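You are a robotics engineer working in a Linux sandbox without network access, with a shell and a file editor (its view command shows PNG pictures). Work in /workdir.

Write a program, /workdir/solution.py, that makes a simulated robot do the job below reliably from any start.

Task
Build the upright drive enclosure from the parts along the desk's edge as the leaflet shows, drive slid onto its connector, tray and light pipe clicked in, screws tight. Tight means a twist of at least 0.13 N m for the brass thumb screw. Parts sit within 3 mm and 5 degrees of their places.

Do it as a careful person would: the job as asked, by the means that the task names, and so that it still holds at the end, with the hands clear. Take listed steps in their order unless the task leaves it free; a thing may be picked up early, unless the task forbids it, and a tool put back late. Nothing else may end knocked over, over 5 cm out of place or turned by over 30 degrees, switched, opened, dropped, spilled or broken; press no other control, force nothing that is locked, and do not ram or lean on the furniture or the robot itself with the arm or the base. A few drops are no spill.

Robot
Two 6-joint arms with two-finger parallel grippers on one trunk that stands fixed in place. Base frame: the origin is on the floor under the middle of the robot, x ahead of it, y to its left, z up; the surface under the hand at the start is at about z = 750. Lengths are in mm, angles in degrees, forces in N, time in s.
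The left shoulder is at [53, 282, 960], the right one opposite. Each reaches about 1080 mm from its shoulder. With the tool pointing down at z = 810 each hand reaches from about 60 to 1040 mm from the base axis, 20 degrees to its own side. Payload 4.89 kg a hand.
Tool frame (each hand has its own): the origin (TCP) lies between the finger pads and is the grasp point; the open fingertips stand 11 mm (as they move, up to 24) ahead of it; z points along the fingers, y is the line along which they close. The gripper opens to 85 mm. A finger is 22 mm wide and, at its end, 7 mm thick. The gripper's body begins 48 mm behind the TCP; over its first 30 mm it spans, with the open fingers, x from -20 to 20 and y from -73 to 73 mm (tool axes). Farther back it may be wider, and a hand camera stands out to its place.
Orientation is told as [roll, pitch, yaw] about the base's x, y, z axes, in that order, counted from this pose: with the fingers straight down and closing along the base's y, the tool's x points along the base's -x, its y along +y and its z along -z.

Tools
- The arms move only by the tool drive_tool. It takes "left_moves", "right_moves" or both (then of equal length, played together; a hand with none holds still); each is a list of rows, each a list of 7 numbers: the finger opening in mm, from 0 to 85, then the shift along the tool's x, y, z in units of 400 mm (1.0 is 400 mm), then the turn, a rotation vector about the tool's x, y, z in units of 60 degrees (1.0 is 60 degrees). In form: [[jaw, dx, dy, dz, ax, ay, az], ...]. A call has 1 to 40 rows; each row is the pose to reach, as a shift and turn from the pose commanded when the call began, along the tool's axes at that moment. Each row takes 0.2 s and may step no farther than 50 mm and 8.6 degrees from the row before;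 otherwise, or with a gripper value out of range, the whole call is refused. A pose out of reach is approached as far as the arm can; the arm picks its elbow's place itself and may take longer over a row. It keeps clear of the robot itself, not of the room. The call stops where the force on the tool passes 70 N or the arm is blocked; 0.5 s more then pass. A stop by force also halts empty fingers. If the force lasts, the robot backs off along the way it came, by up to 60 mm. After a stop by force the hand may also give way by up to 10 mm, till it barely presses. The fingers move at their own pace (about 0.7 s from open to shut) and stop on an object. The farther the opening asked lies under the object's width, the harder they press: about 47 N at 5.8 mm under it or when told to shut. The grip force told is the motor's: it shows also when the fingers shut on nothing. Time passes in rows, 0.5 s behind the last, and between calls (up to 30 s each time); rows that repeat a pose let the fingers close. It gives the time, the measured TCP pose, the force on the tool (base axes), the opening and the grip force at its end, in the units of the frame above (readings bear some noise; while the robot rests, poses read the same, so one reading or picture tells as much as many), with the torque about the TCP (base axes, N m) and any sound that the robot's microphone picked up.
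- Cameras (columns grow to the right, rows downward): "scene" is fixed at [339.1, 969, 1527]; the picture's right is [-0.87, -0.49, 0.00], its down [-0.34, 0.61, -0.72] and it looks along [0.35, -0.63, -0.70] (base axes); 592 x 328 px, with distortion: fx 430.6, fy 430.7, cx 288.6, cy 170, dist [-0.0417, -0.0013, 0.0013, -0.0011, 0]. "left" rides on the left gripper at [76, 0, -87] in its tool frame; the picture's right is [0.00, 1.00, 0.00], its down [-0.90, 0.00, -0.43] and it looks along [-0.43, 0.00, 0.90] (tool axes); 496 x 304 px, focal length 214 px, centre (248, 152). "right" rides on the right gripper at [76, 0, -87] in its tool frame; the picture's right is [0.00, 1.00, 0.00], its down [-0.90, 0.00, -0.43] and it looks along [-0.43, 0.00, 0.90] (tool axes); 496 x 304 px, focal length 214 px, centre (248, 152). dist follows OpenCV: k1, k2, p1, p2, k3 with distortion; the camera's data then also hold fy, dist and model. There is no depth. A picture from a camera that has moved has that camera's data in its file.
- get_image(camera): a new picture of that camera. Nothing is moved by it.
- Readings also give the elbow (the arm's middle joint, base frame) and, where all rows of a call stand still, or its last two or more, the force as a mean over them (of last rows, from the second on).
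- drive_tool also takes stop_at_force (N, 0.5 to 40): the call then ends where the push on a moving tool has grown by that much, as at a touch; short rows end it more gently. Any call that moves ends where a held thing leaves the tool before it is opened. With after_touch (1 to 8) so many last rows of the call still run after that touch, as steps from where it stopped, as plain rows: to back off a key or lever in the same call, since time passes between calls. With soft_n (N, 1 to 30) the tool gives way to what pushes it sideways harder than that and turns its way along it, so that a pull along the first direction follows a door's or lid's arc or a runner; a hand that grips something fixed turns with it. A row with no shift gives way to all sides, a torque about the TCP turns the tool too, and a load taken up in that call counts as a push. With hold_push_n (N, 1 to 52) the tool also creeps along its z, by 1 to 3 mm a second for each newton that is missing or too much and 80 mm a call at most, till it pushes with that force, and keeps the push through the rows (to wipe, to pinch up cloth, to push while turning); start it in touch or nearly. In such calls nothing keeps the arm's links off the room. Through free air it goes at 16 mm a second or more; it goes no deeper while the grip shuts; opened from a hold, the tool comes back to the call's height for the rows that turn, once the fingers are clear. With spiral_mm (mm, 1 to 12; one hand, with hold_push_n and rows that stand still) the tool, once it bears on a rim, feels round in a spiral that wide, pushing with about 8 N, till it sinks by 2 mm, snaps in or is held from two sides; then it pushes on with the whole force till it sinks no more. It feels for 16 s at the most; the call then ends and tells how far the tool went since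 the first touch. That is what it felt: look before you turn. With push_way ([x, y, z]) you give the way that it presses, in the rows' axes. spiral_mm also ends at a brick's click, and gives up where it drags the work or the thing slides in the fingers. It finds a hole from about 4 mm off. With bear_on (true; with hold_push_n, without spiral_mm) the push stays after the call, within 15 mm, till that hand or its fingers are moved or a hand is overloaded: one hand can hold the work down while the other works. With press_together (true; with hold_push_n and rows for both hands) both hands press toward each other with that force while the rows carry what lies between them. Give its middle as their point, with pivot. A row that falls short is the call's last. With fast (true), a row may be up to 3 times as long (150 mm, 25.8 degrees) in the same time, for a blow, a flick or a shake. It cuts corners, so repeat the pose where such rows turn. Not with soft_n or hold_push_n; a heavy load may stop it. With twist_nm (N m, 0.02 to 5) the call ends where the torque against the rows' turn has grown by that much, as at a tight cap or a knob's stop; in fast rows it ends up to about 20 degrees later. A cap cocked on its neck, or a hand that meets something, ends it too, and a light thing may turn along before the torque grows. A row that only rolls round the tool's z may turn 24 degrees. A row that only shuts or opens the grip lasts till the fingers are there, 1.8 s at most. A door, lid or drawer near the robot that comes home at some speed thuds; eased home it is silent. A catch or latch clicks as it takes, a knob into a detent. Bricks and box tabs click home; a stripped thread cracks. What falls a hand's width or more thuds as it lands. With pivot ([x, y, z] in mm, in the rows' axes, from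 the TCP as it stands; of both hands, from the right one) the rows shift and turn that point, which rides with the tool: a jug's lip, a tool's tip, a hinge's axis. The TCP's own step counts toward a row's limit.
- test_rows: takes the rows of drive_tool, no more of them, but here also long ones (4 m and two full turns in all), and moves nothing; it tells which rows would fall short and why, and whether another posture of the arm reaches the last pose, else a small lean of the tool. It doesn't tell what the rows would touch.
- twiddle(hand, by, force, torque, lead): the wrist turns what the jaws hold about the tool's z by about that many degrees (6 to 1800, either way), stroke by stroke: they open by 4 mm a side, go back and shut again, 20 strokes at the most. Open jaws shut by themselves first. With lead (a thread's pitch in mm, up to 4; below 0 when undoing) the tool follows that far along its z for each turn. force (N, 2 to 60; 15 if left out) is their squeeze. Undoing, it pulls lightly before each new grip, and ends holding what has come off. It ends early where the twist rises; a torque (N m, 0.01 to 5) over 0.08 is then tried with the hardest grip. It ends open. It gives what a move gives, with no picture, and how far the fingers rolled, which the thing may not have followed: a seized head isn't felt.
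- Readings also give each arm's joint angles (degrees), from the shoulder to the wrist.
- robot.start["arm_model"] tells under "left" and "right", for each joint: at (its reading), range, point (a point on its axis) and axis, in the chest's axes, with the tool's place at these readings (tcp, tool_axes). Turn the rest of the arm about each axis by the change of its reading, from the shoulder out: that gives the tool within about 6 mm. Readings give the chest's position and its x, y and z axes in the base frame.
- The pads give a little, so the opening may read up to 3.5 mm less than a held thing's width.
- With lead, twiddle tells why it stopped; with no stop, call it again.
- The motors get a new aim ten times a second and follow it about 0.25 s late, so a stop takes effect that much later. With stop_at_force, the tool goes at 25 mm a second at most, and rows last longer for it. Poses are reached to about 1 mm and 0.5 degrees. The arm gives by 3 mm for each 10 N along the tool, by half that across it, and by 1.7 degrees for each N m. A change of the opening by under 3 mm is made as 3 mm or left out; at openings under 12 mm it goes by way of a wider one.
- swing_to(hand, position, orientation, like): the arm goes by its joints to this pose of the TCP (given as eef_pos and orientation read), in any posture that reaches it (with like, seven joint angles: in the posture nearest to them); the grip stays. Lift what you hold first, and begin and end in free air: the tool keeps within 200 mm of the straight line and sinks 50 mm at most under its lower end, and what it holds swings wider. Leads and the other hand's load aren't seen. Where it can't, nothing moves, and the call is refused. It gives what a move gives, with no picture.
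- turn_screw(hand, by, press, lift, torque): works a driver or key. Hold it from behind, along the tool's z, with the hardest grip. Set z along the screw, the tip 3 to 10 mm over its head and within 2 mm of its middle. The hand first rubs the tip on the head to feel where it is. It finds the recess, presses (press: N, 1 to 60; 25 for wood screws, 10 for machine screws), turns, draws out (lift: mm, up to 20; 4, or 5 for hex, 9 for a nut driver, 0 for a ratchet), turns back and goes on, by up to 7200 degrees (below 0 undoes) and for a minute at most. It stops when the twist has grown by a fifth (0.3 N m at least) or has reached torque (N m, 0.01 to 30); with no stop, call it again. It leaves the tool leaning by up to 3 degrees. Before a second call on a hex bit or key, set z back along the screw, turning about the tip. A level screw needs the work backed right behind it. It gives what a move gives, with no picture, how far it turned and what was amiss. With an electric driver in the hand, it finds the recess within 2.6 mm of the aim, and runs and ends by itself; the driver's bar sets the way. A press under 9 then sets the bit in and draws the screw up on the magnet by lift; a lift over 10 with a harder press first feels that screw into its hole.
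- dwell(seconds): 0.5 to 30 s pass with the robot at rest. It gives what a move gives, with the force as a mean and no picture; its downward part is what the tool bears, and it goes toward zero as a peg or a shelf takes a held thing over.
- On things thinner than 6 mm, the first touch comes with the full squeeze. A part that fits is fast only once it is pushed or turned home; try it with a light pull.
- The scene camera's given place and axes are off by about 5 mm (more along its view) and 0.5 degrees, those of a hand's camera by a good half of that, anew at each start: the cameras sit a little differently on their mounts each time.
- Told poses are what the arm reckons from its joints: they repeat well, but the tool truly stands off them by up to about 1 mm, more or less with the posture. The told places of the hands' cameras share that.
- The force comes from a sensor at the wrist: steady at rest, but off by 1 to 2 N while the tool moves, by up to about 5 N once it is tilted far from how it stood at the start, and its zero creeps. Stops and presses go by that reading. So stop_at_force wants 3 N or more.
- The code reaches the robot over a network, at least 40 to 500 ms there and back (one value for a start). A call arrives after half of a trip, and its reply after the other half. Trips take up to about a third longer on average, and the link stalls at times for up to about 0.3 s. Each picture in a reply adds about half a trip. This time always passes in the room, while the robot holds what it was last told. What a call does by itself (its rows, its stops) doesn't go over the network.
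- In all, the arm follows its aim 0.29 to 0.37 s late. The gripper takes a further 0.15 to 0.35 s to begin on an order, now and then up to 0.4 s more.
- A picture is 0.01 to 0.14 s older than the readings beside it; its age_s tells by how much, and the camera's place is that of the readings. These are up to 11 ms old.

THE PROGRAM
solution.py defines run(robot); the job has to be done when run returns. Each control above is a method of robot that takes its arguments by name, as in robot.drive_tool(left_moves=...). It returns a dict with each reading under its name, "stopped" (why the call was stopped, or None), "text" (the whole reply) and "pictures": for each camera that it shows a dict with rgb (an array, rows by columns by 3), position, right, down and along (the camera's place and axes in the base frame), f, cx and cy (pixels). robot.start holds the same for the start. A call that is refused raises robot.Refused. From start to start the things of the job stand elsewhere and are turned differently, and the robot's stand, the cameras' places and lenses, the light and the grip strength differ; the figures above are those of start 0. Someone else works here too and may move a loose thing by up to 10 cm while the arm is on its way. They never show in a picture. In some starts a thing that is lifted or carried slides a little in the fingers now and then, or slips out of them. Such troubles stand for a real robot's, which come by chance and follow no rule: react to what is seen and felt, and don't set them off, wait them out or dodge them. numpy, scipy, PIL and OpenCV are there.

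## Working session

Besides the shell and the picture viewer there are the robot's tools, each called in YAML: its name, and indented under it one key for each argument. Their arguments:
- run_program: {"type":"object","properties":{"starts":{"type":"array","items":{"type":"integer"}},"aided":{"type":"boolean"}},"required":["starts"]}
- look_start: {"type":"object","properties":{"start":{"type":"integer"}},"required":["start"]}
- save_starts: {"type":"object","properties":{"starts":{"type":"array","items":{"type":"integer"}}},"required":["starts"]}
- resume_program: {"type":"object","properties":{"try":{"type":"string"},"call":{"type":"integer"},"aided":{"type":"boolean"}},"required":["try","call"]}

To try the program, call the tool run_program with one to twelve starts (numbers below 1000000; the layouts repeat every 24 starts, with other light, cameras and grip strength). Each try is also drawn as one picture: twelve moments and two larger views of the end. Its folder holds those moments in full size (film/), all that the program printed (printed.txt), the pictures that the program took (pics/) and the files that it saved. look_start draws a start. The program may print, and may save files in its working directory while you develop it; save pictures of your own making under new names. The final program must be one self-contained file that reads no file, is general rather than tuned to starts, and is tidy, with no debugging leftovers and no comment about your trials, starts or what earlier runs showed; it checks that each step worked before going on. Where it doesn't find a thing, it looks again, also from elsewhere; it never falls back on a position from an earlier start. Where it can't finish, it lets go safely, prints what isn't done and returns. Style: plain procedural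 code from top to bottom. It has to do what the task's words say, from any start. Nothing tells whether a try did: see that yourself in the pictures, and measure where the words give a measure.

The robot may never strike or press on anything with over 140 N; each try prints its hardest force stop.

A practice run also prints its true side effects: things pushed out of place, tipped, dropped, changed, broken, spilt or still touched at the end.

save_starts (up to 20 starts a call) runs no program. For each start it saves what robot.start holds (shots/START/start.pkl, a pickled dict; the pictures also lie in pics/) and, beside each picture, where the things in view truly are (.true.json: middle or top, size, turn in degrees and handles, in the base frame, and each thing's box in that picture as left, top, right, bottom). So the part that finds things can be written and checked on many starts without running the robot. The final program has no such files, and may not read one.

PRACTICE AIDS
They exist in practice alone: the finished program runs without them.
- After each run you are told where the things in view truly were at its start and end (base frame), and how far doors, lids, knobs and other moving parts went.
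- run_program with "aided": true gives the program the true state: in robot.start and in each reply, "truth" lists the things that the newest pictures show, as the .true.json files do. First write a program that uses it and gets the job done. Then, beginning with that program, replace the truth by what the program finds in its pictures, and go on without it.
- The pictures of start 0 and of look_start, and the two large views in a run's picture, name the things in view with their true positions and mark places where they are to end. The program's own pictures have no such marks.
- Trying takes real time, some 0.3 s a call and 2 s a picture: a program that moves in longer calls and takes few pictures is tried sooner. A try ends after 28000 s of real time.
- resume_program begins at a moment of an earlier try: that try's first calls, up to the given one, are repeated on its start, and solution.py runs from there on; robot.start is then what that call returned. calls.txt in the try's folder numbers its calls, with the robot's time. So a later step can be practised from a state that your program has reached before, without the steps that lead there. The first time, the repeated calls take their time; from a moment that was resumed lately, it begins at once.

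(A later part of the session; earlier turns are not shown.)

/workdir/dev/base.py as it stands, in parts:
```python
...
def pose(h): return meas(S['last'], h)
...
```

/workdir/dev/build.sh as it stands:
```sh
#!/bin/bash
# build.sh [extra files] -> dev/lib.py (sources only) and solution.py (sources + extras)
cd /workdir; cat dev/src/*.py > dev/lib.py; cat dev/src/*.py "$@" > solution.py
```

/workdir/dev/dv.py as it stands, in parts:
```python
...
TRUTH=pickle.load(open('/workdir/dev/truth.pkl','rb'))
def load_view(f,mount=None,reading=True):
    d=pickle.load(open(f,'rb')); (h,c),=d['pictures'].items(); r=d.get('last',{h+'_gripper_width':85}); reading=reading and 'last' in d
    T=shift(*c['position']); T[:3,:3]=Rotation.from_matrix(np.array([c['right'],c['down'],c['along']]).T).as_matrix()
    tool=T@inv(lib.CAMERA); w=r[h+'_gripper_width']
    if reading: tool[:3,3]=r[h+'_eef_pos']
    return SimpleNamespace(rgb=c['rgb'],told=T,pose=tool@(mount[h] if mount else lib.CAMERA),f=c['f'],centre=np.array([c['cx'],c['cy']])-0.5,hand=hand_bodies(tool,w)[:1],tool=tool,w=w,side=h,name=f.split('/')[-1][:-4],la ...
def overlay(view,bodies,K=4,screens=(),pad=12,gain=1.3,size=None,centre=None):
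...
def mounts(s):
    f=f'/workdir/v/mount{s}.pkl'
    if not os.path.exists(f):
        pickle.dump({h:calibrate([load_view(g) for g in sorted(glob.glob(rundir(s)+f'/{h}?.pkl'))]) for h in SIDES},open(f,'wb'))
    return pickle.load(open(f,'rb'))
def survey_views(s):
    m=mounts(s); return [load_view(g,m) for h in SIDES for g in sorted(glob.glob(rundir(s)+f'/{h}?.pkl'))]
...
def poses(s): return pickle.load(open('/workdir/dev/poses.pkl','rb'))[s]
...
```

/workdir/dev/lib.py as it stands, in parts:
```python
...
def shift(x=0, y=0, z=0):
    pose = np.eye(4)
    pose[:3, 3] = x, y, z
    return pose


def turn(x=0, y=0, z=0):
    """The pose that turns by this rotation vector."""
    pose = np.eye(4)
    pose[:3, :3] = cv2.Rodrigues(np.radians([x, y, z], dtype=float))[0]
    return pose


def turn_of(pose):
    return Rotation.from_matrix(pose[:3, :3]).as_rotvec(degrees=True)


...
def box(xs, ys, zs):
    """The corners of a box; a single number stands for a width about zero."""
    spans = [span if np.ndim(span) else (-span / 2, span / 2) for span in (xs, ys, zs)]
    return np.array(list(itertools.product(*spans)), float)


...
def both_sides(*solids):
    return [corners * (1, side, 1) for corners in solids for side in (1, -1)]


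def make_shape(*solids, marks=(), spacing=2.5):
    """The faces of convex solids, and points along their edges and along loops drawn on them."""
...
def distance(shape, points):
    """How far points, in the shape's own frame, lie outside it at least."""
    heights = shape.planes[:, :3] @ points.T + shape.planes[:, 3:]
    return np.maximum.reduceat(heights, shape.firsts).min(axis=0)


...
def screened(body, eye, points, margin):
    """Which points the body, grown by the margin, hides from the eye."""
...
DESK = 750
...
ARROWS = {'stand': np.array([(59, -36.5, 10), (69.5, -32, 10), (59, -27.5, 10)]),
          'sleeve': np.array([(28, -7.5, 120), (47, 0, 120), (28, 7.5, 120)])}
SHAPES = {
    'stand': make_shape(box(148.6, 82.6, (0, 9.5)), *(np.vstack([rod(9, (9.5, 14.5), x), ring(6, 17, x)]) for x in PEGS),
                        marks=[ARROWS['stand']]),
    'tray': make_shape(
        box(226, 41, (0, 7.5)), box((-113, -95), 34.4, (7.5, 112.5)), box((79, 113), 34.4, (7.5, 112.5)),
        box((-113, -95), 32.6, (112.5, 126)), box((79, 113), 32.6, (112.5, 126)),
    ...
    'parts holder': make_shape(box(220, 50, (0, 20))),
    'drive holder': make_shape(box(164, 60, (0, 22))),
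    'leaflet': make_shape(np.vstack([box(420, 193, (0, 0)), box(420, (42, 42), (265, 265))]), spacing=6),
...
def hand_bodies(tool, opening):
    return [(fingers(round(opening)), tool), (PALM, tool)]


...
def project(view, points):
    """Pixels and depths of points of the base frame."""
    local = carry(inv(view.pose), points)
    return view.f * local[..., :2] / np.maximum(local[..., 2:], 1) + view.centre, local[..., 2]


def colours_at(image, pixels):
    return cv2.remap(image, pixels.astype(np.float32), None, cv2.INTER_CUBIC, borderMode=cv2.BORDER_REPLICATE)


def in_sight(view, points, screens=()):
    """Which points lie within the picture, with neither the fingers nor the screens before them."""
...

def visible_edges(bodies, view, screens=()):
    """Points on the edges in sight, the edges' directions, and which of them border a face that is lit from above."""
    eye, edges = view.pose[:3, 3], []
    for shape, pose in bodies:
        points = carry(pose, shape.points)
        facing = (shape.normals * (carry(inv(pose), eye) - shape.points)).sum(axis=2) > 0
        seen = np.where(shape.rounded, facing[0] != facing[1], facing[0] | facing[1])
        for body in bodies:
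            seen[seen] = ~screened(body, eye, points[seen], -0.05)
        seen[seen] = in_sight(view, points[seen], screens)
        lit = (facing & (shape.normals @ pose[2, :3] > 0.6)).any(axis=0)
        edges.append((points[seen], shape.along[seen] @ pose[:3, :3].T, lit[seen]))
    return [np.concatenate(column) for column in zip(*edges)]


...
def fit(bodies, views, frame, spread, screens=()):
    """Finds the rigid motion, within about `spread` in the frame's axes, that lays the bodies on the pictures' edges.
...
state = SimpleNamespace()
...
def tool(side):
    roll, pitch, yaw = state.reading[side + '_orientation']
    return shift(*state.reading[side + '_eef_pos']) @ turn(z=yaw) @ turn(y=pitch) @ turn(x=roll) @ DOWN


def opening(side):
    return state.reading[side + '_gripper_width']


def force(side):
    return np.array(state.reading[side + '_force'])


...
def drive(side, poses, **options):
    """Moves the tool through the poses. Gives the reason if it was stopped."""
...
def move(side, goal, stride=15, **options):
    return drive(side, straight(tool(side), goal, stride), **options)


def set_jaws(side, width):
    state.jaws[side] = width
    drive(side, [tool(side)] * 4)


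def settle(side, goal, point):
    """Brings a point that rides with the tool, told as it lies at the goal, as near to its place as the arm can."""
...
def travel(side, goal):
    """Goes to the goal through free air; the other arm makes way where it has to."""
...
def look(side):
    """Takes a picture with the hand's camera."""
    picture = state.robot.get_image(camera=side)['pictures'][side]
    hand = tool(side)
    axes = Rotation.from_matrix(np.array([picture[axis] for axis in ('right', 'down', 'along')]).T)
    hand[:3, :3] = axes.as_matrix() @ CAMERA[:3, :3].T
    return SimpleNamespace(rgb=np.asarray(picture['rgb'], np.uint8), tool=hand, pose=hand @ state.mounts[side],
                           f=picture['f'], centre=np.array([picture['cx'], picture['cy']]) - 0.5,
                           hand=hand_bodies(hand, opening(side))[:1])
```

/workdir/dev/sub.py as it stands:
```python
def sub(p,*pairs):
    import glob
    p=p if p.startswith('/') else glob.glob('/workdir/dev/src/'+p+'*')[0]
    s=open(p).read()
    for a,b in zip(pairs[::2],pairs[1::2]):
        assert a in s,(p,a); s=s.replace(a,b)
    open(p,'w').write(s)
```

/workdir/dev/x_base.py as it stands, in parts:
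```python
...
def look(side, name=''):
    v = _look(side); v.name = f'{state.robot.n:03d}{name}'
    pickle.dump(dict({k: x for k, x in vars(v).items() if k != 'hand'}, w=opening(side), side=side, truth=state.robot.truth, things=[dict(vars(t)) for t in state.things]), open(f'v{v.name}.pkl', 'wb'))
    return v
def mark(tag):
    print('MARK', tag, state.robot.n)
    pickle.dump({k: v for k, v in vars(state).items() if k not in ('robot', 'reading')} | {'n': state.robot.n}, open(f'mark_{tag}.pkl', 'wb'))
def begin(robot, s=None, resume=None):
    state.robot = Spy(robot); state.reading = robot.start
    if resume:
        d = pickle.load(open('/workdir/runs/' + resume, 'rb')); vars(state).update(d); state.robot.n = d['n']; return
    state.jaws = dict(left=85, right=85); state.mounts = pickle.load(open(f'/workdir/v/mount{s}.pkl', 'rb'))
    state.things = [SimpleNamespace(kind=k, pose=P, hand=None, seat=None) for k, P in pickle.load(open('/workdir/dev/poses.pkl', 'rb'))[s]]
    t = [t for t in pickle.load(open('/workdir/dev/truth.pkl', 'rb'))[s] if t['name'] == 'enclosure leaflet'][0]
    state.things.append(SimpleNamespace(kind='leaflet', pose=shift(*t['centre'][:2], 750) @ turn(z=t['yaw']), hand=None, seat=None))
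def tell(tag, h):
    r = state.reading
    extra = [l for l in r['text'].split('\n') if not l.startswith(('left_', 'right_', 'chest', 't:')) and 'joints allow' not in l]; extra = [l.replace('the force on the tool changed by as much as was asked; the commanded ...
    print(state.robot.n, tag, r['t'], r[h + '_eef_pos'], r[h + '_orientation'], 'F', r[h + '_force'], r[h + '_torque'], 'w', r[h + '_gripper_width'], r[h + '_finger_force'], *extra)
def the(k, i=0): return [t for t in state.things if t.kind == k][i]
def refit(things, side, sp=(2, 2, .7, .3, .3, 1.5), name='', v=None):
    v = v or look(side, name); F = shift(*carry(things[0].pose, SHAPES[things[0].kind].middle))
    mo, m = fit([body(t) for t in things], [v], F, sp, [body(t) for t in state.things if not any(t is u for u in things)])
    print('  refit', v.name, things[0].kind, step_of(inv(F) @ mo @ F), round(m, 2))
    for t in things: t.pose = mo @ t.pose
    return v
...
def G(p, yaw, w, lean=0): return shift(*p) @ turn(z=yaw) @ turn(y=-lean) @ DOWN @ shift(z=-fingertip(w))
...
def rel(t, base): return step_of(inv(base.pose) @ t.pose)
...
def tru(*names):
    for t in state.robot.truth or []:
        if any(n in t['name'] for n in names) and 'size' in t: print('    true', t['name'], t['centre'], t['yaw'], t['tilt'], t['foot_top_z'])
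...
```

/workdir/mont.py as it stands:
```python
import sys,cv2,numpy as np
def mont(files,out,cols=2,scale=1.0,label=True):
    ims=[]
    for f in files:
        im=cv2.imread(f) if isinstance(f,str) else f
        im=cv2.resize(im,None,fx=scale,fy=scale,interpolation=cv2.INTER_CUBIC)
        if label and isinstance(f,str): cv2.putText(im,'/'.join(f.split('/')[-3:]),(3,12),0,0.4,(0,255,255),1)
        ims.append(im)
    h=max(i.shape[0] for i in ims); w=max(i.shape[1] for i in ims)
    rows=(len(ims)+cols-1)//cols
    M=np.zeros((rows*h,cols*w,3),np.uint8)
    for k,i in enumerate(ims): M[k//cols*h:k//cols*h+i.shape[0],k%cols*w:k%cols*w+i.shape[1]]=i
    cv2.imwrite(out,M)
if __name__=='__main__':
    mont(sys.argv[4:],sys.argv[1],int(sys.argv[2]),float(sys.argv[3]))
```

View /workdir/v/a.png

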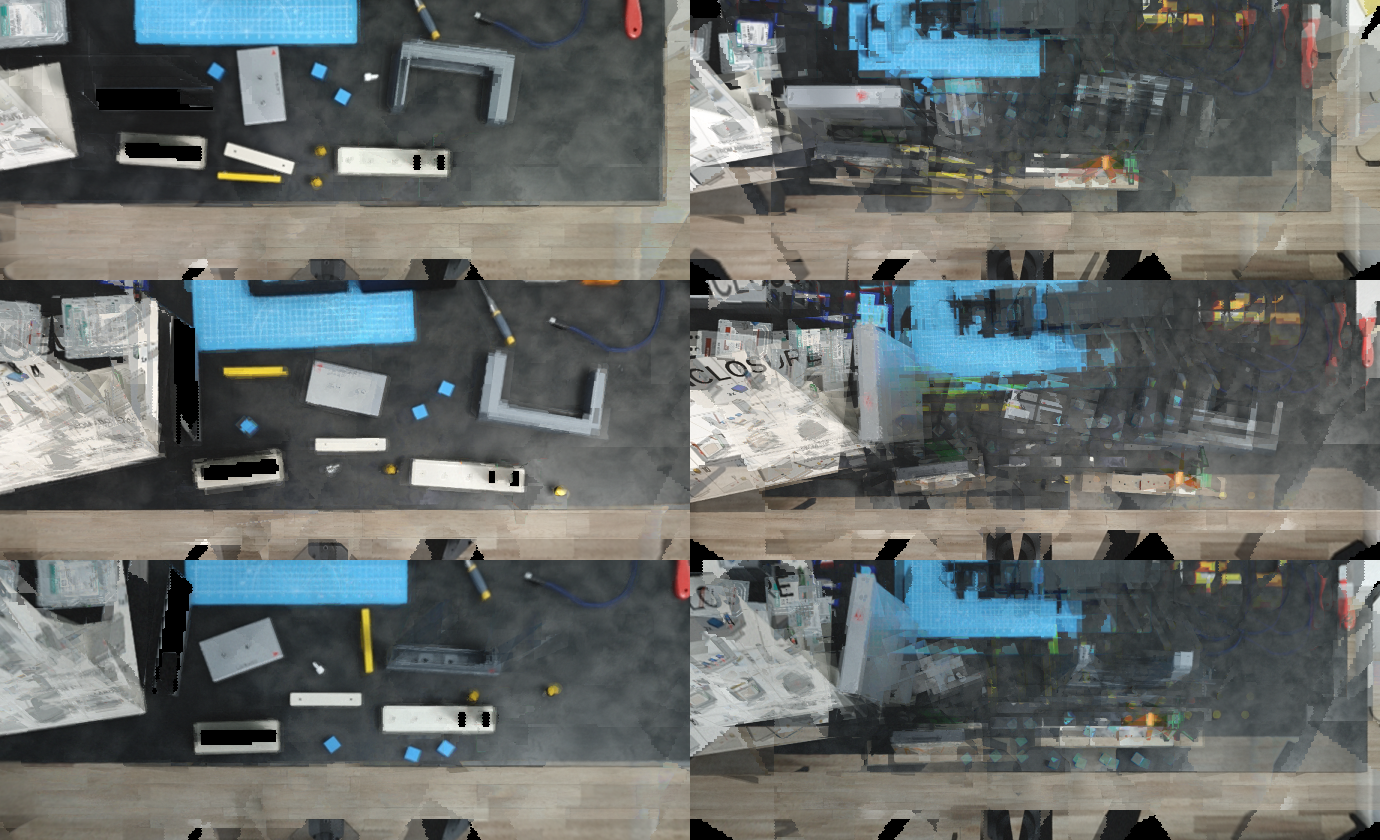

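```bash
cd /workdir
cat > dev/x10.py <<'E'
def run(robot):
    begin(robot, resume='017_start18/mark_drive_down.pkl'); R, L = 'right', 'left'
    stand, tray = the('stand'), the('tray'); base = [tray, stand, the('board')] + [the('pad', i) for i in range(3)]; d = the('drive')
    state.jaws[R] = 50; g = G((100, 0, 112), 180, 32.6, 30); travel(R, tray.pose @ g @ shift(z=-60)); old = [t.pose for t in base]; v = refit(base, R)
    move(R, tray.pose @ g, 8, stop_at_force=6); settle(R, tray.pose @ g, (tray.pose @ g)[:3, 3]); set_jaws(R, 0); tell('hold', R)
    for t, P in zip(base, old): t.pose = P
    mark('held'); T0 = tool(L); R0 = tool(R)
    for n in 5, 10, 14, 18, 22, 26, 30, 35, 40:
        T = tool(L); a = turn_of(inv(T) @ T0)[1]; way = (T[:3, :3].T @ tray.pose[:3, 0]).tolist()
        drive(L, [T @ turn(y=(a + 0.4 * np.sign(way[0])) * min(1, i / 4)) for i in range(1, 11)], hold_push_n=n, push_way=way); tell('push', L)
        print('   ', rel(d, tray), (tool(R) - R0)[:3, 3], force(R))
        if 'snap' in state.reading['text']: break
    look(R); tru('archive drive', 'upright tray', 'board')
E
dev/build.sh dev/x_base.py dev/x10.py
```

```text
(no output)
```

resume_program:
  try: "017_start18"
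  call: 206
  aided: true

```text
start 18: the program ran to its end; ended at 421 s after 18 calls; force stops 0; side effects: enc tray is still touched; enc drive is still touched; picture: runs/025_start18/film.png
truly, at the start (base frame, mm): enclosure stand middle [833.0, 37.0, 758.0], turned -97.0 degrees; damper pad middle [694.0, -2.0, 755.0], turned -76.0 degrees; damper pad middle [642.0, 259.0, 755.0], turned 35.0 degrees; bridge board middle [707.0, -275.0, 802.0], turned 0.0 degrees; locking wedge middle [707.0, -229.0, 806.0], turned -90.0 degrees; drive rail middle [888.0, -135.0, 757.0], turned -74.0 degrees; upright sleeve middle [817.0, 269.0, 810.0], turned -86.0 degrees; upright tray middle [807.0, -230.0, 813.0], turned 81.0 degrees; archive drive middle [729.0, 217.0, 805.0], turned 3.0 degrees; brass thumb screw middle [683.0, 4.0, 771.0], turned -113.0 degrees; brass thumb screw middle [661.0, -46.0, 761.0], turned -107.0 degrees; light pipe middle [634.0, 105.0, 756.0], turned -89.0 degrees; archive drive holder middle [729.0, 217.0, 761.0], turned -87.0 degrees; enclosure leaflet middle [776.0, 632.0, 883.0], turned -80.0 degrees; enclosure parts holder middle [707.0, -184.0, 760.0], turned -90.0 degrees; hard drive middle [985.0, 525.0, 763.0], turned -86.0 degrees
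truly, at the end (base frame, mm): enclosure stand middle [822.0, -27.0, 758.0], turned -90.0 degrees; damper pad middle [823.0, -67.0, 769.0], turned -90.0 degrees; damper pad middle [823.0, -17.0, 769.0], turned 90.0 degrees; bridge board middle [822.0, -96.0, 816.0], turned 0.0 degrees; locking wedge middle [707.0, -229.0, 806.0], turned -90.0 degrees; drive rail middle [888.0, -135.0, 757.0], turned -74.0 degrees; upright sleeve middle [817.0, 269.0, 810.0], turned -86.0 degrees; upright tray middle [822.0, -27.0, 823.0], turned -90.0 degrees; archive drive middle [823.0, -19.0, 825.0], turned 0.0 degrees; brass thumb screw middle [639.0, -129.0, 761.0], turned -113.0 degrees; brass thumb screw middle [661.0, -46.0, 761.0], turned -107.0 degrees; light pipe middle [634.0, 105.0, 756.0], turned -89.0 degrees; rail holder middle [752.0, 40.0, 755.0], turned -90.0 degrees; enclosure parts holder middle [707.0, -184.0, 760.0], turned -90.0 degrees; screwdriver middle [1024.0, -248.0, 757.0], turned -153.0 degrees; archive drive holder middle [726.0, 217.0, 761.0], turned -87.0 degrees
  refit 209 tray [-0.14  1.04  0.05 -0.03  0.15 -0.11] 0.72
215 hold 398.5 [821.1, -127.1, 891.9] [-0.2, -30.1, 89.6] F [-2.2, -2.5, 0.0] [0.05, -0.11, 0.03] w 34.3 47.0
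MARK held 215
216 push 401.2 [821.2, -2.5, 869.2] [-0.4, 0.1, -90.4] F [0.3, 4.1, -5.0] [0.13, 0.01, -0.01] w 25.8 46.5
    [-13.05  -1.4   14.14  -0.47  -0.22  -0.14] [0. 0. 0.] [-2.2 -2.1  0.1]
217 push 404.0 [821.0, -3.3, 869.3] [-0.3, 0.4, -90.4] F [1.2, 9.7, -4.2] [0.4, -0.05, -0.01] w 25.8 46.5
    [-12.75  -1.43  14.24  -0.37   0.08  -0.14] [ 0.2 -0.7 -0.2] [-0.2 -4.  -0.3]
218 push 406.7 [821.2, -7.4, 869.0] [-0.4, -0.4, -90.4] F [0.0, 11.3, -4.3] [0.42, 0.0, -0.02] w 25.8 46.6
    [-7.32 -1.38 13.96 -0.47 -0.72 -0.14] [ 0.  -1.9 -0.1] [-1.1 -6.7 -0.1]
219 push 409.4 [821.6, -9.9, 869.0] [-0.4, -0.1, -90.2] F [-0.6, 16.4, -5.3] [0.51, -0.02, 0.01] w 25.8 46.1
    [-5.32 -0.97 13.95 -0.47 -0.42  0.06] [ 0.3 -3.9 -0.2] [ -1.  -11.6   0.3]
220 push 412.1 [821.9, -12.0, 869.6] [-0.4, 0.2, -90.1] F [0.0, 22.7, -4.0] [0.58, 0.0, 0.01] w 25.8 46.9
    [-3.72 -0.66 14.55 -0.47 -0.13  0.16] [ 0.6 -5.4  0.1] [ -0.7 -15.5   0.7]
221 push 414.8 [822.5, -13.7, 869.6] [-0.7, 0.1, -90.1] F [-1.4, 26.1, -3.2] [0.73, -0.02, -0.07] w 25.8 46.4
    [-1.85 -0.55 14.56 -0.77 -0.23  0.16] [ 1.  -7.   0.1] [ -0.9 -19.8   0.2]
222 push 417.6 [822.5, -15.7, 869.7] [-0.4, 0.1, -90.2] F [-0.4, 29.5, -2.0] [0.91, 0.01, -0.03] w 25.8 46.7
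    [ 0.14 -0.04 14.66 -0.47 -0.22  0.06] [ 0.6 -8.7 -0.1] [ -1.5 -23.3   0.6]
223 push 420.3 [822.5, -18.2, 869.3] [-0.5, -0.5, -90.0] F [-1.2, 35.4, -2.1] [0.74, 0.06, -0.1] w 25.8 46.5 heard: snap
    [ 3.65 -0.19 14.27 -0.56 -0.83  0.26] [  1.2 -11.    0. ] [  0.2 -28.2  -0.1]
    true bridge board [822.0, -96.0, 816.0] 0.0 90 [768.0, 864.0]
    true upright tray [822.0, -27.0, 823.0] -90.0 0 [760.0, 886.0]
    true archive drive [823.0, -19.0, 825.0] 0.0 90 [774.0, 876.0]
    true archive drive holder [726.0, 217.0, 761.0] -87.0 0 [750.0, 772.0]
```

```bash
cd /workdir
cat > dev/src/40_find.py <<'E'
# ---------------------------------------------------------------- finding things in pictures

GREY, WHITE = (160, 168, 173), (230, 228, 220)
COLOURS = {'stand': GREY, 'tray': GREY, 'sleeve': GREY, 'pad': (80, 160, 215), 'board': (90, 180, 125),
           'wedge': (235, 170, 100), 'rail': (236, 212, 77), 'screw': (190, 160, 48)}
UPRIGHT = np.eye(4)
# The ways in which a part can lie on the desk, the likelier first.
RESTS = {'tray': [UPRIGHT, turn(x=91.8), turn(x=-91.8)],
         'board': [UPRIGHT, turn(y=90), turn(x=90), turn(x=-90)],
         'wedge': [UPRIGHT, turn(y=90), turn(x=90)],
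         'rail': [UPRIGHT, turn(x=90), turn(x=41), turn(x=180)],
         'screw': [UPRIGHT, turn(y=90), turn(y=55), turn(y=180)],
         'pipe': [turn(y=90), UPRIGHT, turn(y=180)]}
# Spots that tell a part's ends apart, and the mix of colours in which they stand out.
TELLTALES = {'stand': (ARROWS['stand'].mean(axis=0, keepdims=True), (1, -1, 0)),
             'sleeve': (ARROWS['sleeve'].mean(axis=0, keepdims=True), (1, -1, 0)),
             'drive': (box(70, (-13, -13), (45, 80)), (1, 1, 1)),
             'board': (box((-14, -14), (9, 9), (35, 52)), (0, -1, 0))}
DESK_AREA = (540, -740), (1060, 900)


def likeness(rgb, colour):
    """How much pixels look like the colour, in any usual light."""
    wanted = np.log(np.float32(colour) + 15)
    off = np.log(np.float32(rgb) + 15) - wanted
    brightness = off @ np.full(3, 1 / 3, np.float32)
    hue = np.einsum('...i,...i', off, off) - 3 * brightness ** 2
    return np.exp(-0.5 * (hue / (0.1 + 0.5 * wanted.std()) ** 2 + (brightness / 0.4) ** 2))


def plan_view(views, colour, area, height, cell, screens=()):
    """For each cell of a level area: how far the views agree that it has the colour."""
    plane = np.array([[0, cell, area[0][0]], [cell, 0, area[0][1]], [0, 0, height], [0, 0, 1]])
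    size = (np.subtract(area[1], area[0])[::-1] / cell).astype(int)
    total = 0
    for view in views:
        clear = view.clear.copy()
        for corners in (carry(pose, solid) for shape, pose in screens for solid in shape.solids):
            pixels, depth = project(view, corners)
            if corners[:, 2].max() > height - 4 and depth.max() > 25:
                cv2.fillConvexPoly(clear, cv2.convexHull(pixels.round().astype(np.int32)), 0)
        clear = cv2.erode(clear, None).astype(np.float32)
        lens = np.array([[view.f, 0, view.centre[0], 0], [0, view.f, view.centre[1], 0], [0, 0, 1, 0]])
        total += cv2.warpPerspective(np.dstack([likeness(view.rgb, colour) * clear, clear]), lens @ inv(view.pose) @ plane,
                                     size, flags=cv2.INTER_LINEAR | cv2.WARP_INVERSE_MAP)
    return total[..., 0] / (total[..., 1] + 0.1)


def resting(kind, rest, x=0, y=0, yaw=0):
    """The pose of a part that lies on the desk in that way, with its middle over (x, y)."""
    middle, foot = carry(rest, SHAPES[kind].middle), carry(rest, SHAPES[kind].corners)[:, 2].min()
    return shift(x, y, DESK) @ turn(z=yaw) @ shift(-middle[0], -middle[1], -foot) @ rest


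def outlines(kind, rest, views, area, screens, count):
    """The poses at which the outline of the part's top best fits a patch of its colour, with their scores."""
    shape, pose = SHAPES[kind], resting(kind, rest)
    cell = 1.5 if shape.radius < 20 else 2 + shape.radius // 100
    top = DESK + 5 if kind == 'leaflet' else carry(pose, shape.corners)[:, 2].max()
    half = int((norm(carry(pose, shape.corners)[:, :2], axis=1).max() + 12) / cell)
    grid = np.mgrid[-half:half + 1, -half:half + 1, 0:7].transpose(1, 2, 3, 0) * (cell, cell, -1.8) + (0, 0, top - 1)
    inside = (distance(shape, carry(inv(pose), grid.reshape(-1, 3))) < 0).reshape(grid.shape[:3]).any(axis=2)
    inside = inside.astype(np.float32)
    around = cv2.dilate(inside, np.ones((7, 7))) - inside
    template = inside / inside.sum() - around / around.sum()
    layer = plan_view(views, COLOURS.get(kind, WHITE), area, top - 1, cell, screens)
    scores, yaws = np.zeros_like(layer), np.zeros_like(layer)
    for yaw in np.arange(0, 360, min(20, 130 / half)):
        turned = cv2.warpAffine(template, cv2.getRotationMatrix2D((half, half), yaw, 1), template.shape)
        score = cv2.filter2D(layer, -1, turned, borderType=cv2.BORDER_CONSTANT)
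        yaws[score > scores] = yaw
        scores = np.maximum(scores, score)
    peaks = np.argwhere((scores == cv2.dilate(scores, np.ones((15, 15)))) & (scores > 0.12))
    peaks = sorted(map(tuple, peaks), key=lambda peak: -scores[peak])[:count]
    return [(scores[peak], resting(kind, rest, *(area[0] + cell * np.array(peak)), yaws[peak])) for peak in peaks]


def right_way_round(kind, pose, views):
    """The pose, or the same turned end for end, whichever shows the part's telltale."""
    def contrast(candidate):
        spots, mix = TELLTALES[kind]
        spots, seen = carry(candidate, spots), []
        for view in views:
            open_to_view = in_sight(view, spots) & ~screened((SHAPES[kind], candidate), view.pose[:3, 3], spots, -0.05)
            seen += list(colours_at(view.rgb, project(view, spots)[0][None])[0, open_to_view] @ mix)
        return np.mean(seen) if seen else np.nan

    flipped = pose @ turn(z=180)
    return flipped if kind in TELLTALES and contrast(flipped) > contrast(pose) else pose


def refined(kind, pose, views, spread, screens):
    """The pose fitted to the views, and how well it fits."""
    motion, match = fit([(SHAPES[kind], pose)], views, shift(*carry(pose, SHAPES[kind].middle)), spread, screens)
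    return motion @ pose, match


def find(kind, views, area, screens):
    """The likeliest pose of such a part within the area, and its score."""
    best = None, 0
    for rest in RESTS.get(kind, [UPRIGHT]):
        for score, pose in outlines(kind, rest, views, area, screens, 3):
            if score > best[1]:
                pose, _ = refined(kind, pose, views, (3, 3, 4, 0.3, 0.3, 3), screens)
                pose, match = refined(kind, right_way_round(kind, pose, views), views, (1.5, 1.5, 1.5, 1, 1, 2), screens)
                best = max(best, (pose, score * match), key=lambda found: found[1])
    return best


E
dev/py - <<'E'
from sub import sub
sub('30','''def visible_edges(''','''def make_view(rgb, hand, mount, width, f, centre):
    """A picture, with the poses of the hand and its camera, and the pixels that the fingers leave clear."""
    view = SimpleNamespace(rgb=rgb, tool=hand, pose=hand @ mount, f=f, centre=centre, hand=hand_bodies(hand, width)[:1])
    rows, columns = np.mgrid[2:rgb.shape[0]:4, 2:rgb.shape[1]:4]
    rays = np.dstack([columns - centre[0], rows - centre[1], 0 * rows + f]).reshape(-1, 3)
    clear = ~screened(view.hand[0], view.pose[:3, 3], carry(view.pose, rays), 1).reshape(rows.shape)
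    view.clear = cv2.resize(clear.astype(np.uint8), rgb.shape[1::-1])
    return view


def visible_edges(''')
sub('50','''    return SimpleNamespace(rgb=np.asarray(picture['rgb'], np.uint8), tool=hand, pose=hand @ state.mounts[side],
                           f=picture['f'], centre=np.array([picture['cx'], picture['cy']]) - 0.5,
                           hand=hand_bodies(hand, opening(side))[:1])
''','''    return make_view(np.asarray(picture['rgb'], np.uint8), hand, state.mounts[side], opening(side),
                     picture['f'], np.array([picture['cx'], picture['cy']]) - 0.5)
''')
sub('/workdir/dev/dv.py',"    return SimpleNamespace(rgb=c['rgb'],told=T,pose=tool@(mount[h] if mount else lib.CAMERA),f=c['f'],centre=np.array([c['cx'],c['cy']])-0.5,hand=hand_bodies(tool,w)[:1],tool=tool,w=w,",
"    return SimpleNamespace(**vars(make_view(c['rgb'],tool,mount[h] if mount else lib.CAMERA,w,c['f'],np.array([c['cx'],c['cy']])-0.5)),told=T,w=w,")
E
cat > dev/t_find.py <<'E'
from dv import *
ORDER=['sleeve','leaflet','tray','wedge','board','parts holder','stand','drive holder','drive','rail','screw','screw','pad','pad','pad','rail holder','pipe']
def err(k,P,s):
    best=None
    if k=='leaflet':
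        t=[t for t in TRUTH[s] if t['name']=='enclosure leaflet'][0]; T=[shift(*t['centre'][:2],750)@turn(z=t['yaw'])]
    else: T=[Q for n,Q in poses(s) if n==k]
    Q=min(T,key=lambda Q:norm((Q-P)[:3,3])); m=SHAPES[k].middle if k!='leaflet' else np.array([210,-96,0]); d=norm(carry(P,m)-carry(Q,m))
    n={'pad':4,'screw':360,'pipe':360,'wedge':2,'rail':2}.get(k,2 if 'holder' in k else 1)
    a=min(norm(turn_of(inv(Q)@P@turn(z=360*i/n))) for i in range(n)); return d,a
if __name__=='__main__':
  for s in map(int,sys.argv[1:]):
    V=survey_views(s); B=[]; out=[]; t0=time.time()
    for k in ORDER:
        if k=='drive': P,sc=refined(k,right_way_round(k,P@shift(z=4),V),V,(2,2,1,.5,.5,1),B)
        else: P,sc=find(k,V,DESK_AREA,B)
        if P is None: out.append(f'{k} NONE'); continue
        B.append((SHAPES[k],P)); d,a=err(k,P,s); out.append(f'{k[:3]}{k[-1]} {sc:.2f}'+(f' !!{d:.0f}mm {a:.0f}deg' if d>3 or a>5 else ''))
    print(s,round(time.time()-t0),'|'.join(out),flush=True)
E
(dev/py dev/t_find.py 0 1 2 > /tmp/o1 2>&1 & dev/py dev/t_find.py 3 12 23 > /tmp/o2 2>&1; wait); cat /tmp/o1 /tmp/o2
```

```text
0 44 slee 0.38|leat 0.15 !!461mm 180deg|tray 0.37|wede 0.21|boad 0.21|parr 0.43|stad 0.40|drir 0.10 !!239mm 9deg|drie 0.14 !!241mm 171deg|rail 0.32|scrw 0.41|scrw 0.09 !!11mm 177deg|padd 0.37|padd 0.36|padd 0.16 !!127mm 22deg|rair 0.11 !!878mm 2deg|pipe 0.23
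1 49 slee 0.26|leat 0.21 !!4mm 2deg|tray 0.27|wede 0.18|boad 0.16|parr 0.28 !!16mm 0deg|stad 0.29|drir 0.10 !!384mm 3deg|drie 0.18 !!381mm 177deg|rail 0.19 !!12mm 42deg|scrw 0.26|scrw 0.21|padd 0.38|padd 0.34|padd 0.20 !!4mm 1deg|rair 0.09 !!766mm 5deg|pipe 0.32
2 46 slee 0.33|leat 0.25 !!3mm 1deg|tray 0.41|wede 0.17|boad 0.20|parr 0.36 !!15mm 0deg|stad 0.37|drir 0.12 !!417mm 2deg|drie 0.13 !!414mm 178deg|rail 0.31|scrw 0.46|scrw 0.33|padd 0.35|padd 0.33|padd 0.12 !!100mm 10deg|rair 0.40|pipe 0.34
3 43 slee 0.34|leat 0.21 !!445mm 180deg|tray 0.36|wede 0.14|boad 0.18|parr 0.43|stad 0.39|drir 0.06 !!524mm 1deg|drie 0.13 !!524mm 179deg|rail 0.40|scrw 0.35|scrw 0.32|padd 0.32|padd 0.30|padd 0.30|rair 0.40|pipe 0.30
12 47 slee 0.11 !!9mm 1deg|leat 0.06 !!56mm 1deg|tray 0.36|wede 0.18|boad 0.21|parr 0.37 !!16mm 0deg|stad 0.24|drir 0.09 !!763mm 84deg|drie 0.01 !!762mm 83deg|rail 0.16 !!13mm 42deg|scrw 0.25|scrw 0.05 !!375mm 1deg|padd 0.22|padd 0.22|padd 0.13 !!205mm 27deg|rair 0.26|pipe 0.16 !!372mm 90deg
23 45 slee 0.28|leat 0.15 !!38mm 1deg|tray 0.29|wede 0.22|boad 0.19|parr 0.43|stad 0.36|drir 0.10 !!192mm 2deg|drie 0.15 !!193mm 179deg|rail 0.38|scrw 0.38|scrw 0.35|padd 0.33|padd 0.31|padd 0.30|rair 0.16 !!809mm 39deg|pipe 0.24
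```

```bash
cd /workdir; cat > /tmp/a.py <<'E'
from dv import *
ims=[]
for s in 2,12:
    V=survey_views(s); B=[(SHAPES[k],P) for k,P in poses(s) if k in('sleeve','tray','wedge','board')]
    for c,z,b in (WHITE,770,B),(COLOURS['pad'],759,B),(GREY,869,()),(WHITE,755,B):
        ims.append(np.repeat((plan_view(V,c,DESK_AREA,z,2.5,b)[::-1,::-1,None]*255).astype(np.uint8),3,2))
ims=[ims[i//2+4*(i%2)] for i in range(8)]
mont(ims,'v/a.png',2)
E
dev/py /tmp/a.py
```

```text
(no output)
```

View /workdir/v/a.png

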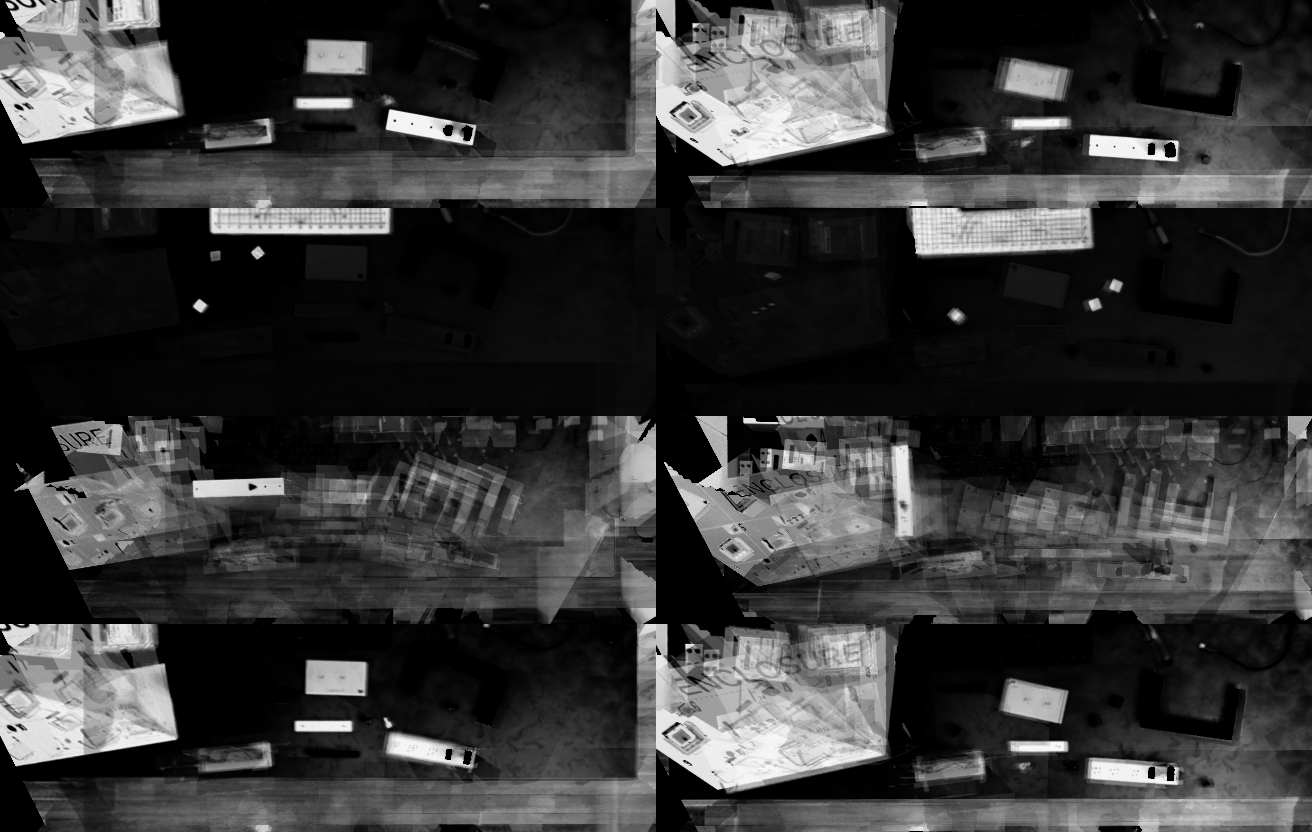

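```bash
cd /workdir; dev/py - <<'E'
from sub import sub
sub('20',"make_shape(box(164, 60, (0, 22)))","make_shape(*both_sides(box(164, (15, 30), (0, 22))), box((-82, -75), 30, (0, 22)),\n                               box((75, 82), 30, (0, 22)))")
sub('40',"(brightness / 0.4) ** 2","(brightness / (0.4 + wanted.std())) ** 2",
"    return total[..., 0] / (total[..., 1] + 0.1)","    total += 0.05 * cv2.GaussianBlur(total, None, 20 / cell)\n    return total[..., 0] / (total[..., 1] + 1e-4)",
"    for yaw in np.arange(0, 360, min(20, 130 / half)):","    period = next(90 * turns for turns in (1, 2, 4) if abs(np.rot90(inside, turns) - inside).sum() < 0.02 * inside.sum())\n    for yaw in np.arange(0, period, min(15, 130 / half)):",
"around / around.sum()","1.25 * around / around.sum()",
"""    flipped = pose @ turn(z=180)
""","""    flipped = pose @ turn(z=180)
    if kind == 'leaflet':
        return pose if pose[0, 1] > 0 else flipped
""",
"""def find(kind, views, area, screens):
""","""def desk_area(views):
    \"\"\"The corners of the stretch of the dark desk that lies before the robot.\"\"\"
    dark = plan_view(views, DARK, ((450, -900), (1050, 300)), DESK, 5) > 0.3
    front = np.argmax(dark[:, 80:].mean(axis=1) > 0.6)
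    end = np.argmax(np.convolve(dark[front:].mean(axis=0) > 0.6, np.ones(8), 'valid') == 8)
    return (450 + 5 * front, max(-740, 5 * end - 900)), (1050, 900)


def find(kind, views, area, screens):
""","DESK_AREA = (540, -740), (1060, 900)\n","","GREY, WHITE = ","DARK, GREY, WHITE = (55, 58, 59), ",
"""    for rest in RESTS.get(kind, [UPRIGHT]):
        for score, pose in outlines(kind, rest, views, area, screens, 3):
""","""    for rest, odds in RESTS.get(kind, [(UPRIGHT, 1)]):
        for score, pose in outlines(kind, rest, views, area, screens, 3):
            score *= odds
""")
s=open('dev/src/40_find.py').read(); a=s.index('# The ways in'); b=s.index('# Spots that')
s=s[:a]+'''# The ways in which a part can lie on the desk, and how readily each is believed.
RESTS = {'tray': [(UPRIGHT, 1), (turn(x=91.8), 1), (turn(x=-91.8), 1)],
         'board': [(UPRIGHT, 1), (turn(y=90), 0.7), (turn(x=90), 0.7), (turn(x=-90), 0.7)],
         'wedge': [(UPRIGHT, 1), (turn(y=90), 0.7), (turn(x=90), 0.7)],
         'rail': [(UPRIGHT, 1), (turn(x=90), 1), (turn(x=180), 0.7)],
         'screw': [(UPRIGHT, 1), (turn(y=90), 1), (turn(y=180), 0.7)],
         'pipe': [(turn(y=90), 1), (UPRIGHT, 0.7), (turn(y=180), 0.7)]}
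'''+s[b:]
open('dev/src/40_find.py','w').write(s)
sub('/workdir/dev/t_find.py',"t0=time.time()","t0=time.time(); A=desk_area(V); out.append('%d,%d'%A[0])","DESK_AREA","A")
E
(dev/py dev/t_find.py 0 1 2 3 4 5 6 7 8 9 10 11 > /tmp/o1 2>&1 & dev/py dev/t_find.py 12 13 14 15 16 17 18 19 20 21 22 23 > /tmp/o2 2>&1; wait); cat /tmp/o1 /tmp/o2
```

```text
0 33 670,-740|slee 0.29|leat 0.11 !!18mm 0deg|tray 0.30|wede 0.12|boad 0.17|parr 0.38|stad 0.35 !!707mm 15deg|drir 0.07|drie 0.55|rail 0.21|scrw 0.38|scrw 0.08 !!11mm 177deg|padd 0.12 !!127mm 22deg|padd 0.09 !!316mm 20deg|padd 0.04 !!5mm 37deg|rair 0.32|pipe 0.17
Traceback (most recent call last):
  File "/workdir/dev/t_find.py", line 15, in <module>
    if k=='drive': P,sc=refined(k,right_way_round(k,P@shift(z=4),V),V,(2,2,1,.5,.5,1),B)
                                                    ~^~~~~~~~~~~
ValueError: matmul: Input operand 0 does not have enough dimensions (has 0, gufunc core with signature (n?,k),(k,m?)->(n?,m?) requires 1)
12 30 625,-740|slee 0.07 !!9mm 1deg|leat 0.03 !!357mm 47deg|tray 0.28|wede 0.05 !!11mm 84deg|boad 0.17|parr 0.36|stad 0.18|drir 0.03 !!759mm 84deg|drie 0.00 !!758mm 84deg|rail 0.06 !!5mm 88deg|scrw 0.23|scrw 0.20|padd 0.13|padd 0.06 !!268mm 45deg|padd 0.11|rair 0.19|pipe 0.12 !!882mm 8deg
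Traceback (most recent call last):
  File "/workdir/dev/t_find.py", line 15, in <module>
    if k=='drive': P,sc=refined(k,right_way_round(k,P@shift(z=4),V),V,(2,2,1,.5,.5,1),B)
                                                    ~^~~~~~~~~~~
ValueError: matmul: Input operand 0 does not have enough dimensions (has 0, gufunc core with signature (n?,k),(k,m?)->(n?,m?) requires 1)
```

```bash
cd /workdir; cat > dev/t_cand.py <<'E'
from t_find import *
def true_screens(s,k):
    t=[t for t in TRUTH[s] if t['name']=='enclosure leaflet'][0]
    return [(SHAPES[n],P) for n,P in poses(s)+[('leaflet',shift(*t['centre'][:2],750)@turn(z=t['yaw']))] if ORDER.index(n)<ORDER.index(k)]
if __name__=='__main__':
  for a in sys.argv[1:]:
    s,ks=a.split(':'); s=int(s); V=survey_views(s); A=desk_area(V)
    for k in ks.split(','):
        B=true_screens(s,k)
        for rest,o in RESTS.get(k,[(UPRIGHT,1)]):
            print(s,k,turn_of(rest),' | '.join('%.2f (%d,%d) e%.0f/%.0f m%.2f e%.0f/%.0f'%(sc,*P[:2,3],*err(k,P,s),m,*err(k,Q,s)) for sc,P in outlines(k,rest,V,A,B,5 if k=='pad' else 3) for Q,m in [refined(k,right_way_round(k,P,V),V,(3,3,4,.3,.3,3),B)]))
E
dev/py dev/t_cand.py 0:pad,stand,leaflet "12:sleeve,wedge,rail,pad,drive holder,pipe,leaflet"
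```

```text
0 pad [0. 0. 0.] 0.30 (1037,265) e129/22 m0.38 e127/22 | 0.29 (731,-89) e1/39 m0.13 e4/38 | 0.29 (1037,-167) e315/19 m0.31 e316/19 | 0.24 (820,160) e2/30 m0.62 e2/4 | 0.20 (1003,263) e106/22 m0.33 e108/22
0 stand [0. 0. 0.] 0.65 (1012,680) e709/167 m0.51 e706/166 | 0.56 (1014,478) e512/176 m0.29 e510/5 | 0.54 (1010,650) e679/167 m0.27 e677/14
0 leaflet [0. 0. 0.] 0.28 (858,560) e442/178 m0.41 e16/0 | 0.23 (858,688) e561/180 m0.37 e106/0 | 0.23 (846,460) e239/96 m0.19 e284/90
12 sleeve [0. 0. 0.] 0.25 (874,283) e12/180 m0.26 e11/1 | 0.24 (895,877) e605/177 m0.12 e607/179 | 0.24 (1027,745) e498/93 m0.10 e498/97
12 wedge [0. 0. 0.] 0.25 (1043,-534) e407/86 m0.09 e409/85 | 0.19 (695,-342) e10/86 m0.25 e10/85 | 0.18 (1043,-460) e377/86 m0.13 e375/85
12 wedge [ 0. 90.  0.] 0.14 (898,62) e504/90 m0.26 e507/90 | 0.12 (898,100) e539/90 m0.25 e535/90
12 wedge [90.  0.  0.] 
12 rail [0. 0. 0.] 0.14 (893,128) e8/2 m0.43 e1/2
12 rail [90.  0.  0.] 0.16 (888,123) e11/89 m0.38 e5/89
12 rail [180.   0.   0.] 0.16 (891,128) e10/179 m0.33 e4/179
12 pad [0. 0. 0.] 0.24 (1037,248) e269/44 m0.26 e268/45 | 0.21 (820,-194) e6/1 m0.61 e0/1 | 0.20 (1037,-180) e187/23 m0.27 e197/24 | 0.20 (788,149) e2/36 m0.13 e7/34 | 0.18 (863,-246) e5/5 m0.62 e0/1
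12 drive holder [0. 0. 0.] 0.17 (669,800) e640/41 m0.24 e641/40 | 0.15 (695,388) e228/7 m0.14 e226/6 | 0.15 (705,774) e614/41 m0.64 e614/40
12 pipe [ 0. 90.  0.] 0.47 (1000,806) e881/8 m0.30 e882/8 | 0.40 (651,739) e765/46 m0.26 e765/46 | 0.31 (727,329) e354/8 m0.26 e357/9
12 pipe [0. 0. 0.] 0.48 (992,796) e870/90 m0.20 e870/90 | 0.40 (647,725) e753/90 m0.18 e754/90 | 0.39 (734,325) e351/90 m0.24 e355/90
12 pipe [  0. 180.   0.] 0.47 (1046,896) e983/90 m0.00 e983/90 | 0.47 (646,719) e747/90 m0.17 e749/90 | 0.42 (658,686) e713/90 m0.25 e714/90
12 leaflet [0. 0. 0.] 0.31 (745,688) e592/169 m0.08 e178/12 | 0.29 (761,748) e597/134 m0.10 e350/45 | 0.29 (837,800) e499/78 m0.08 e592/102
```

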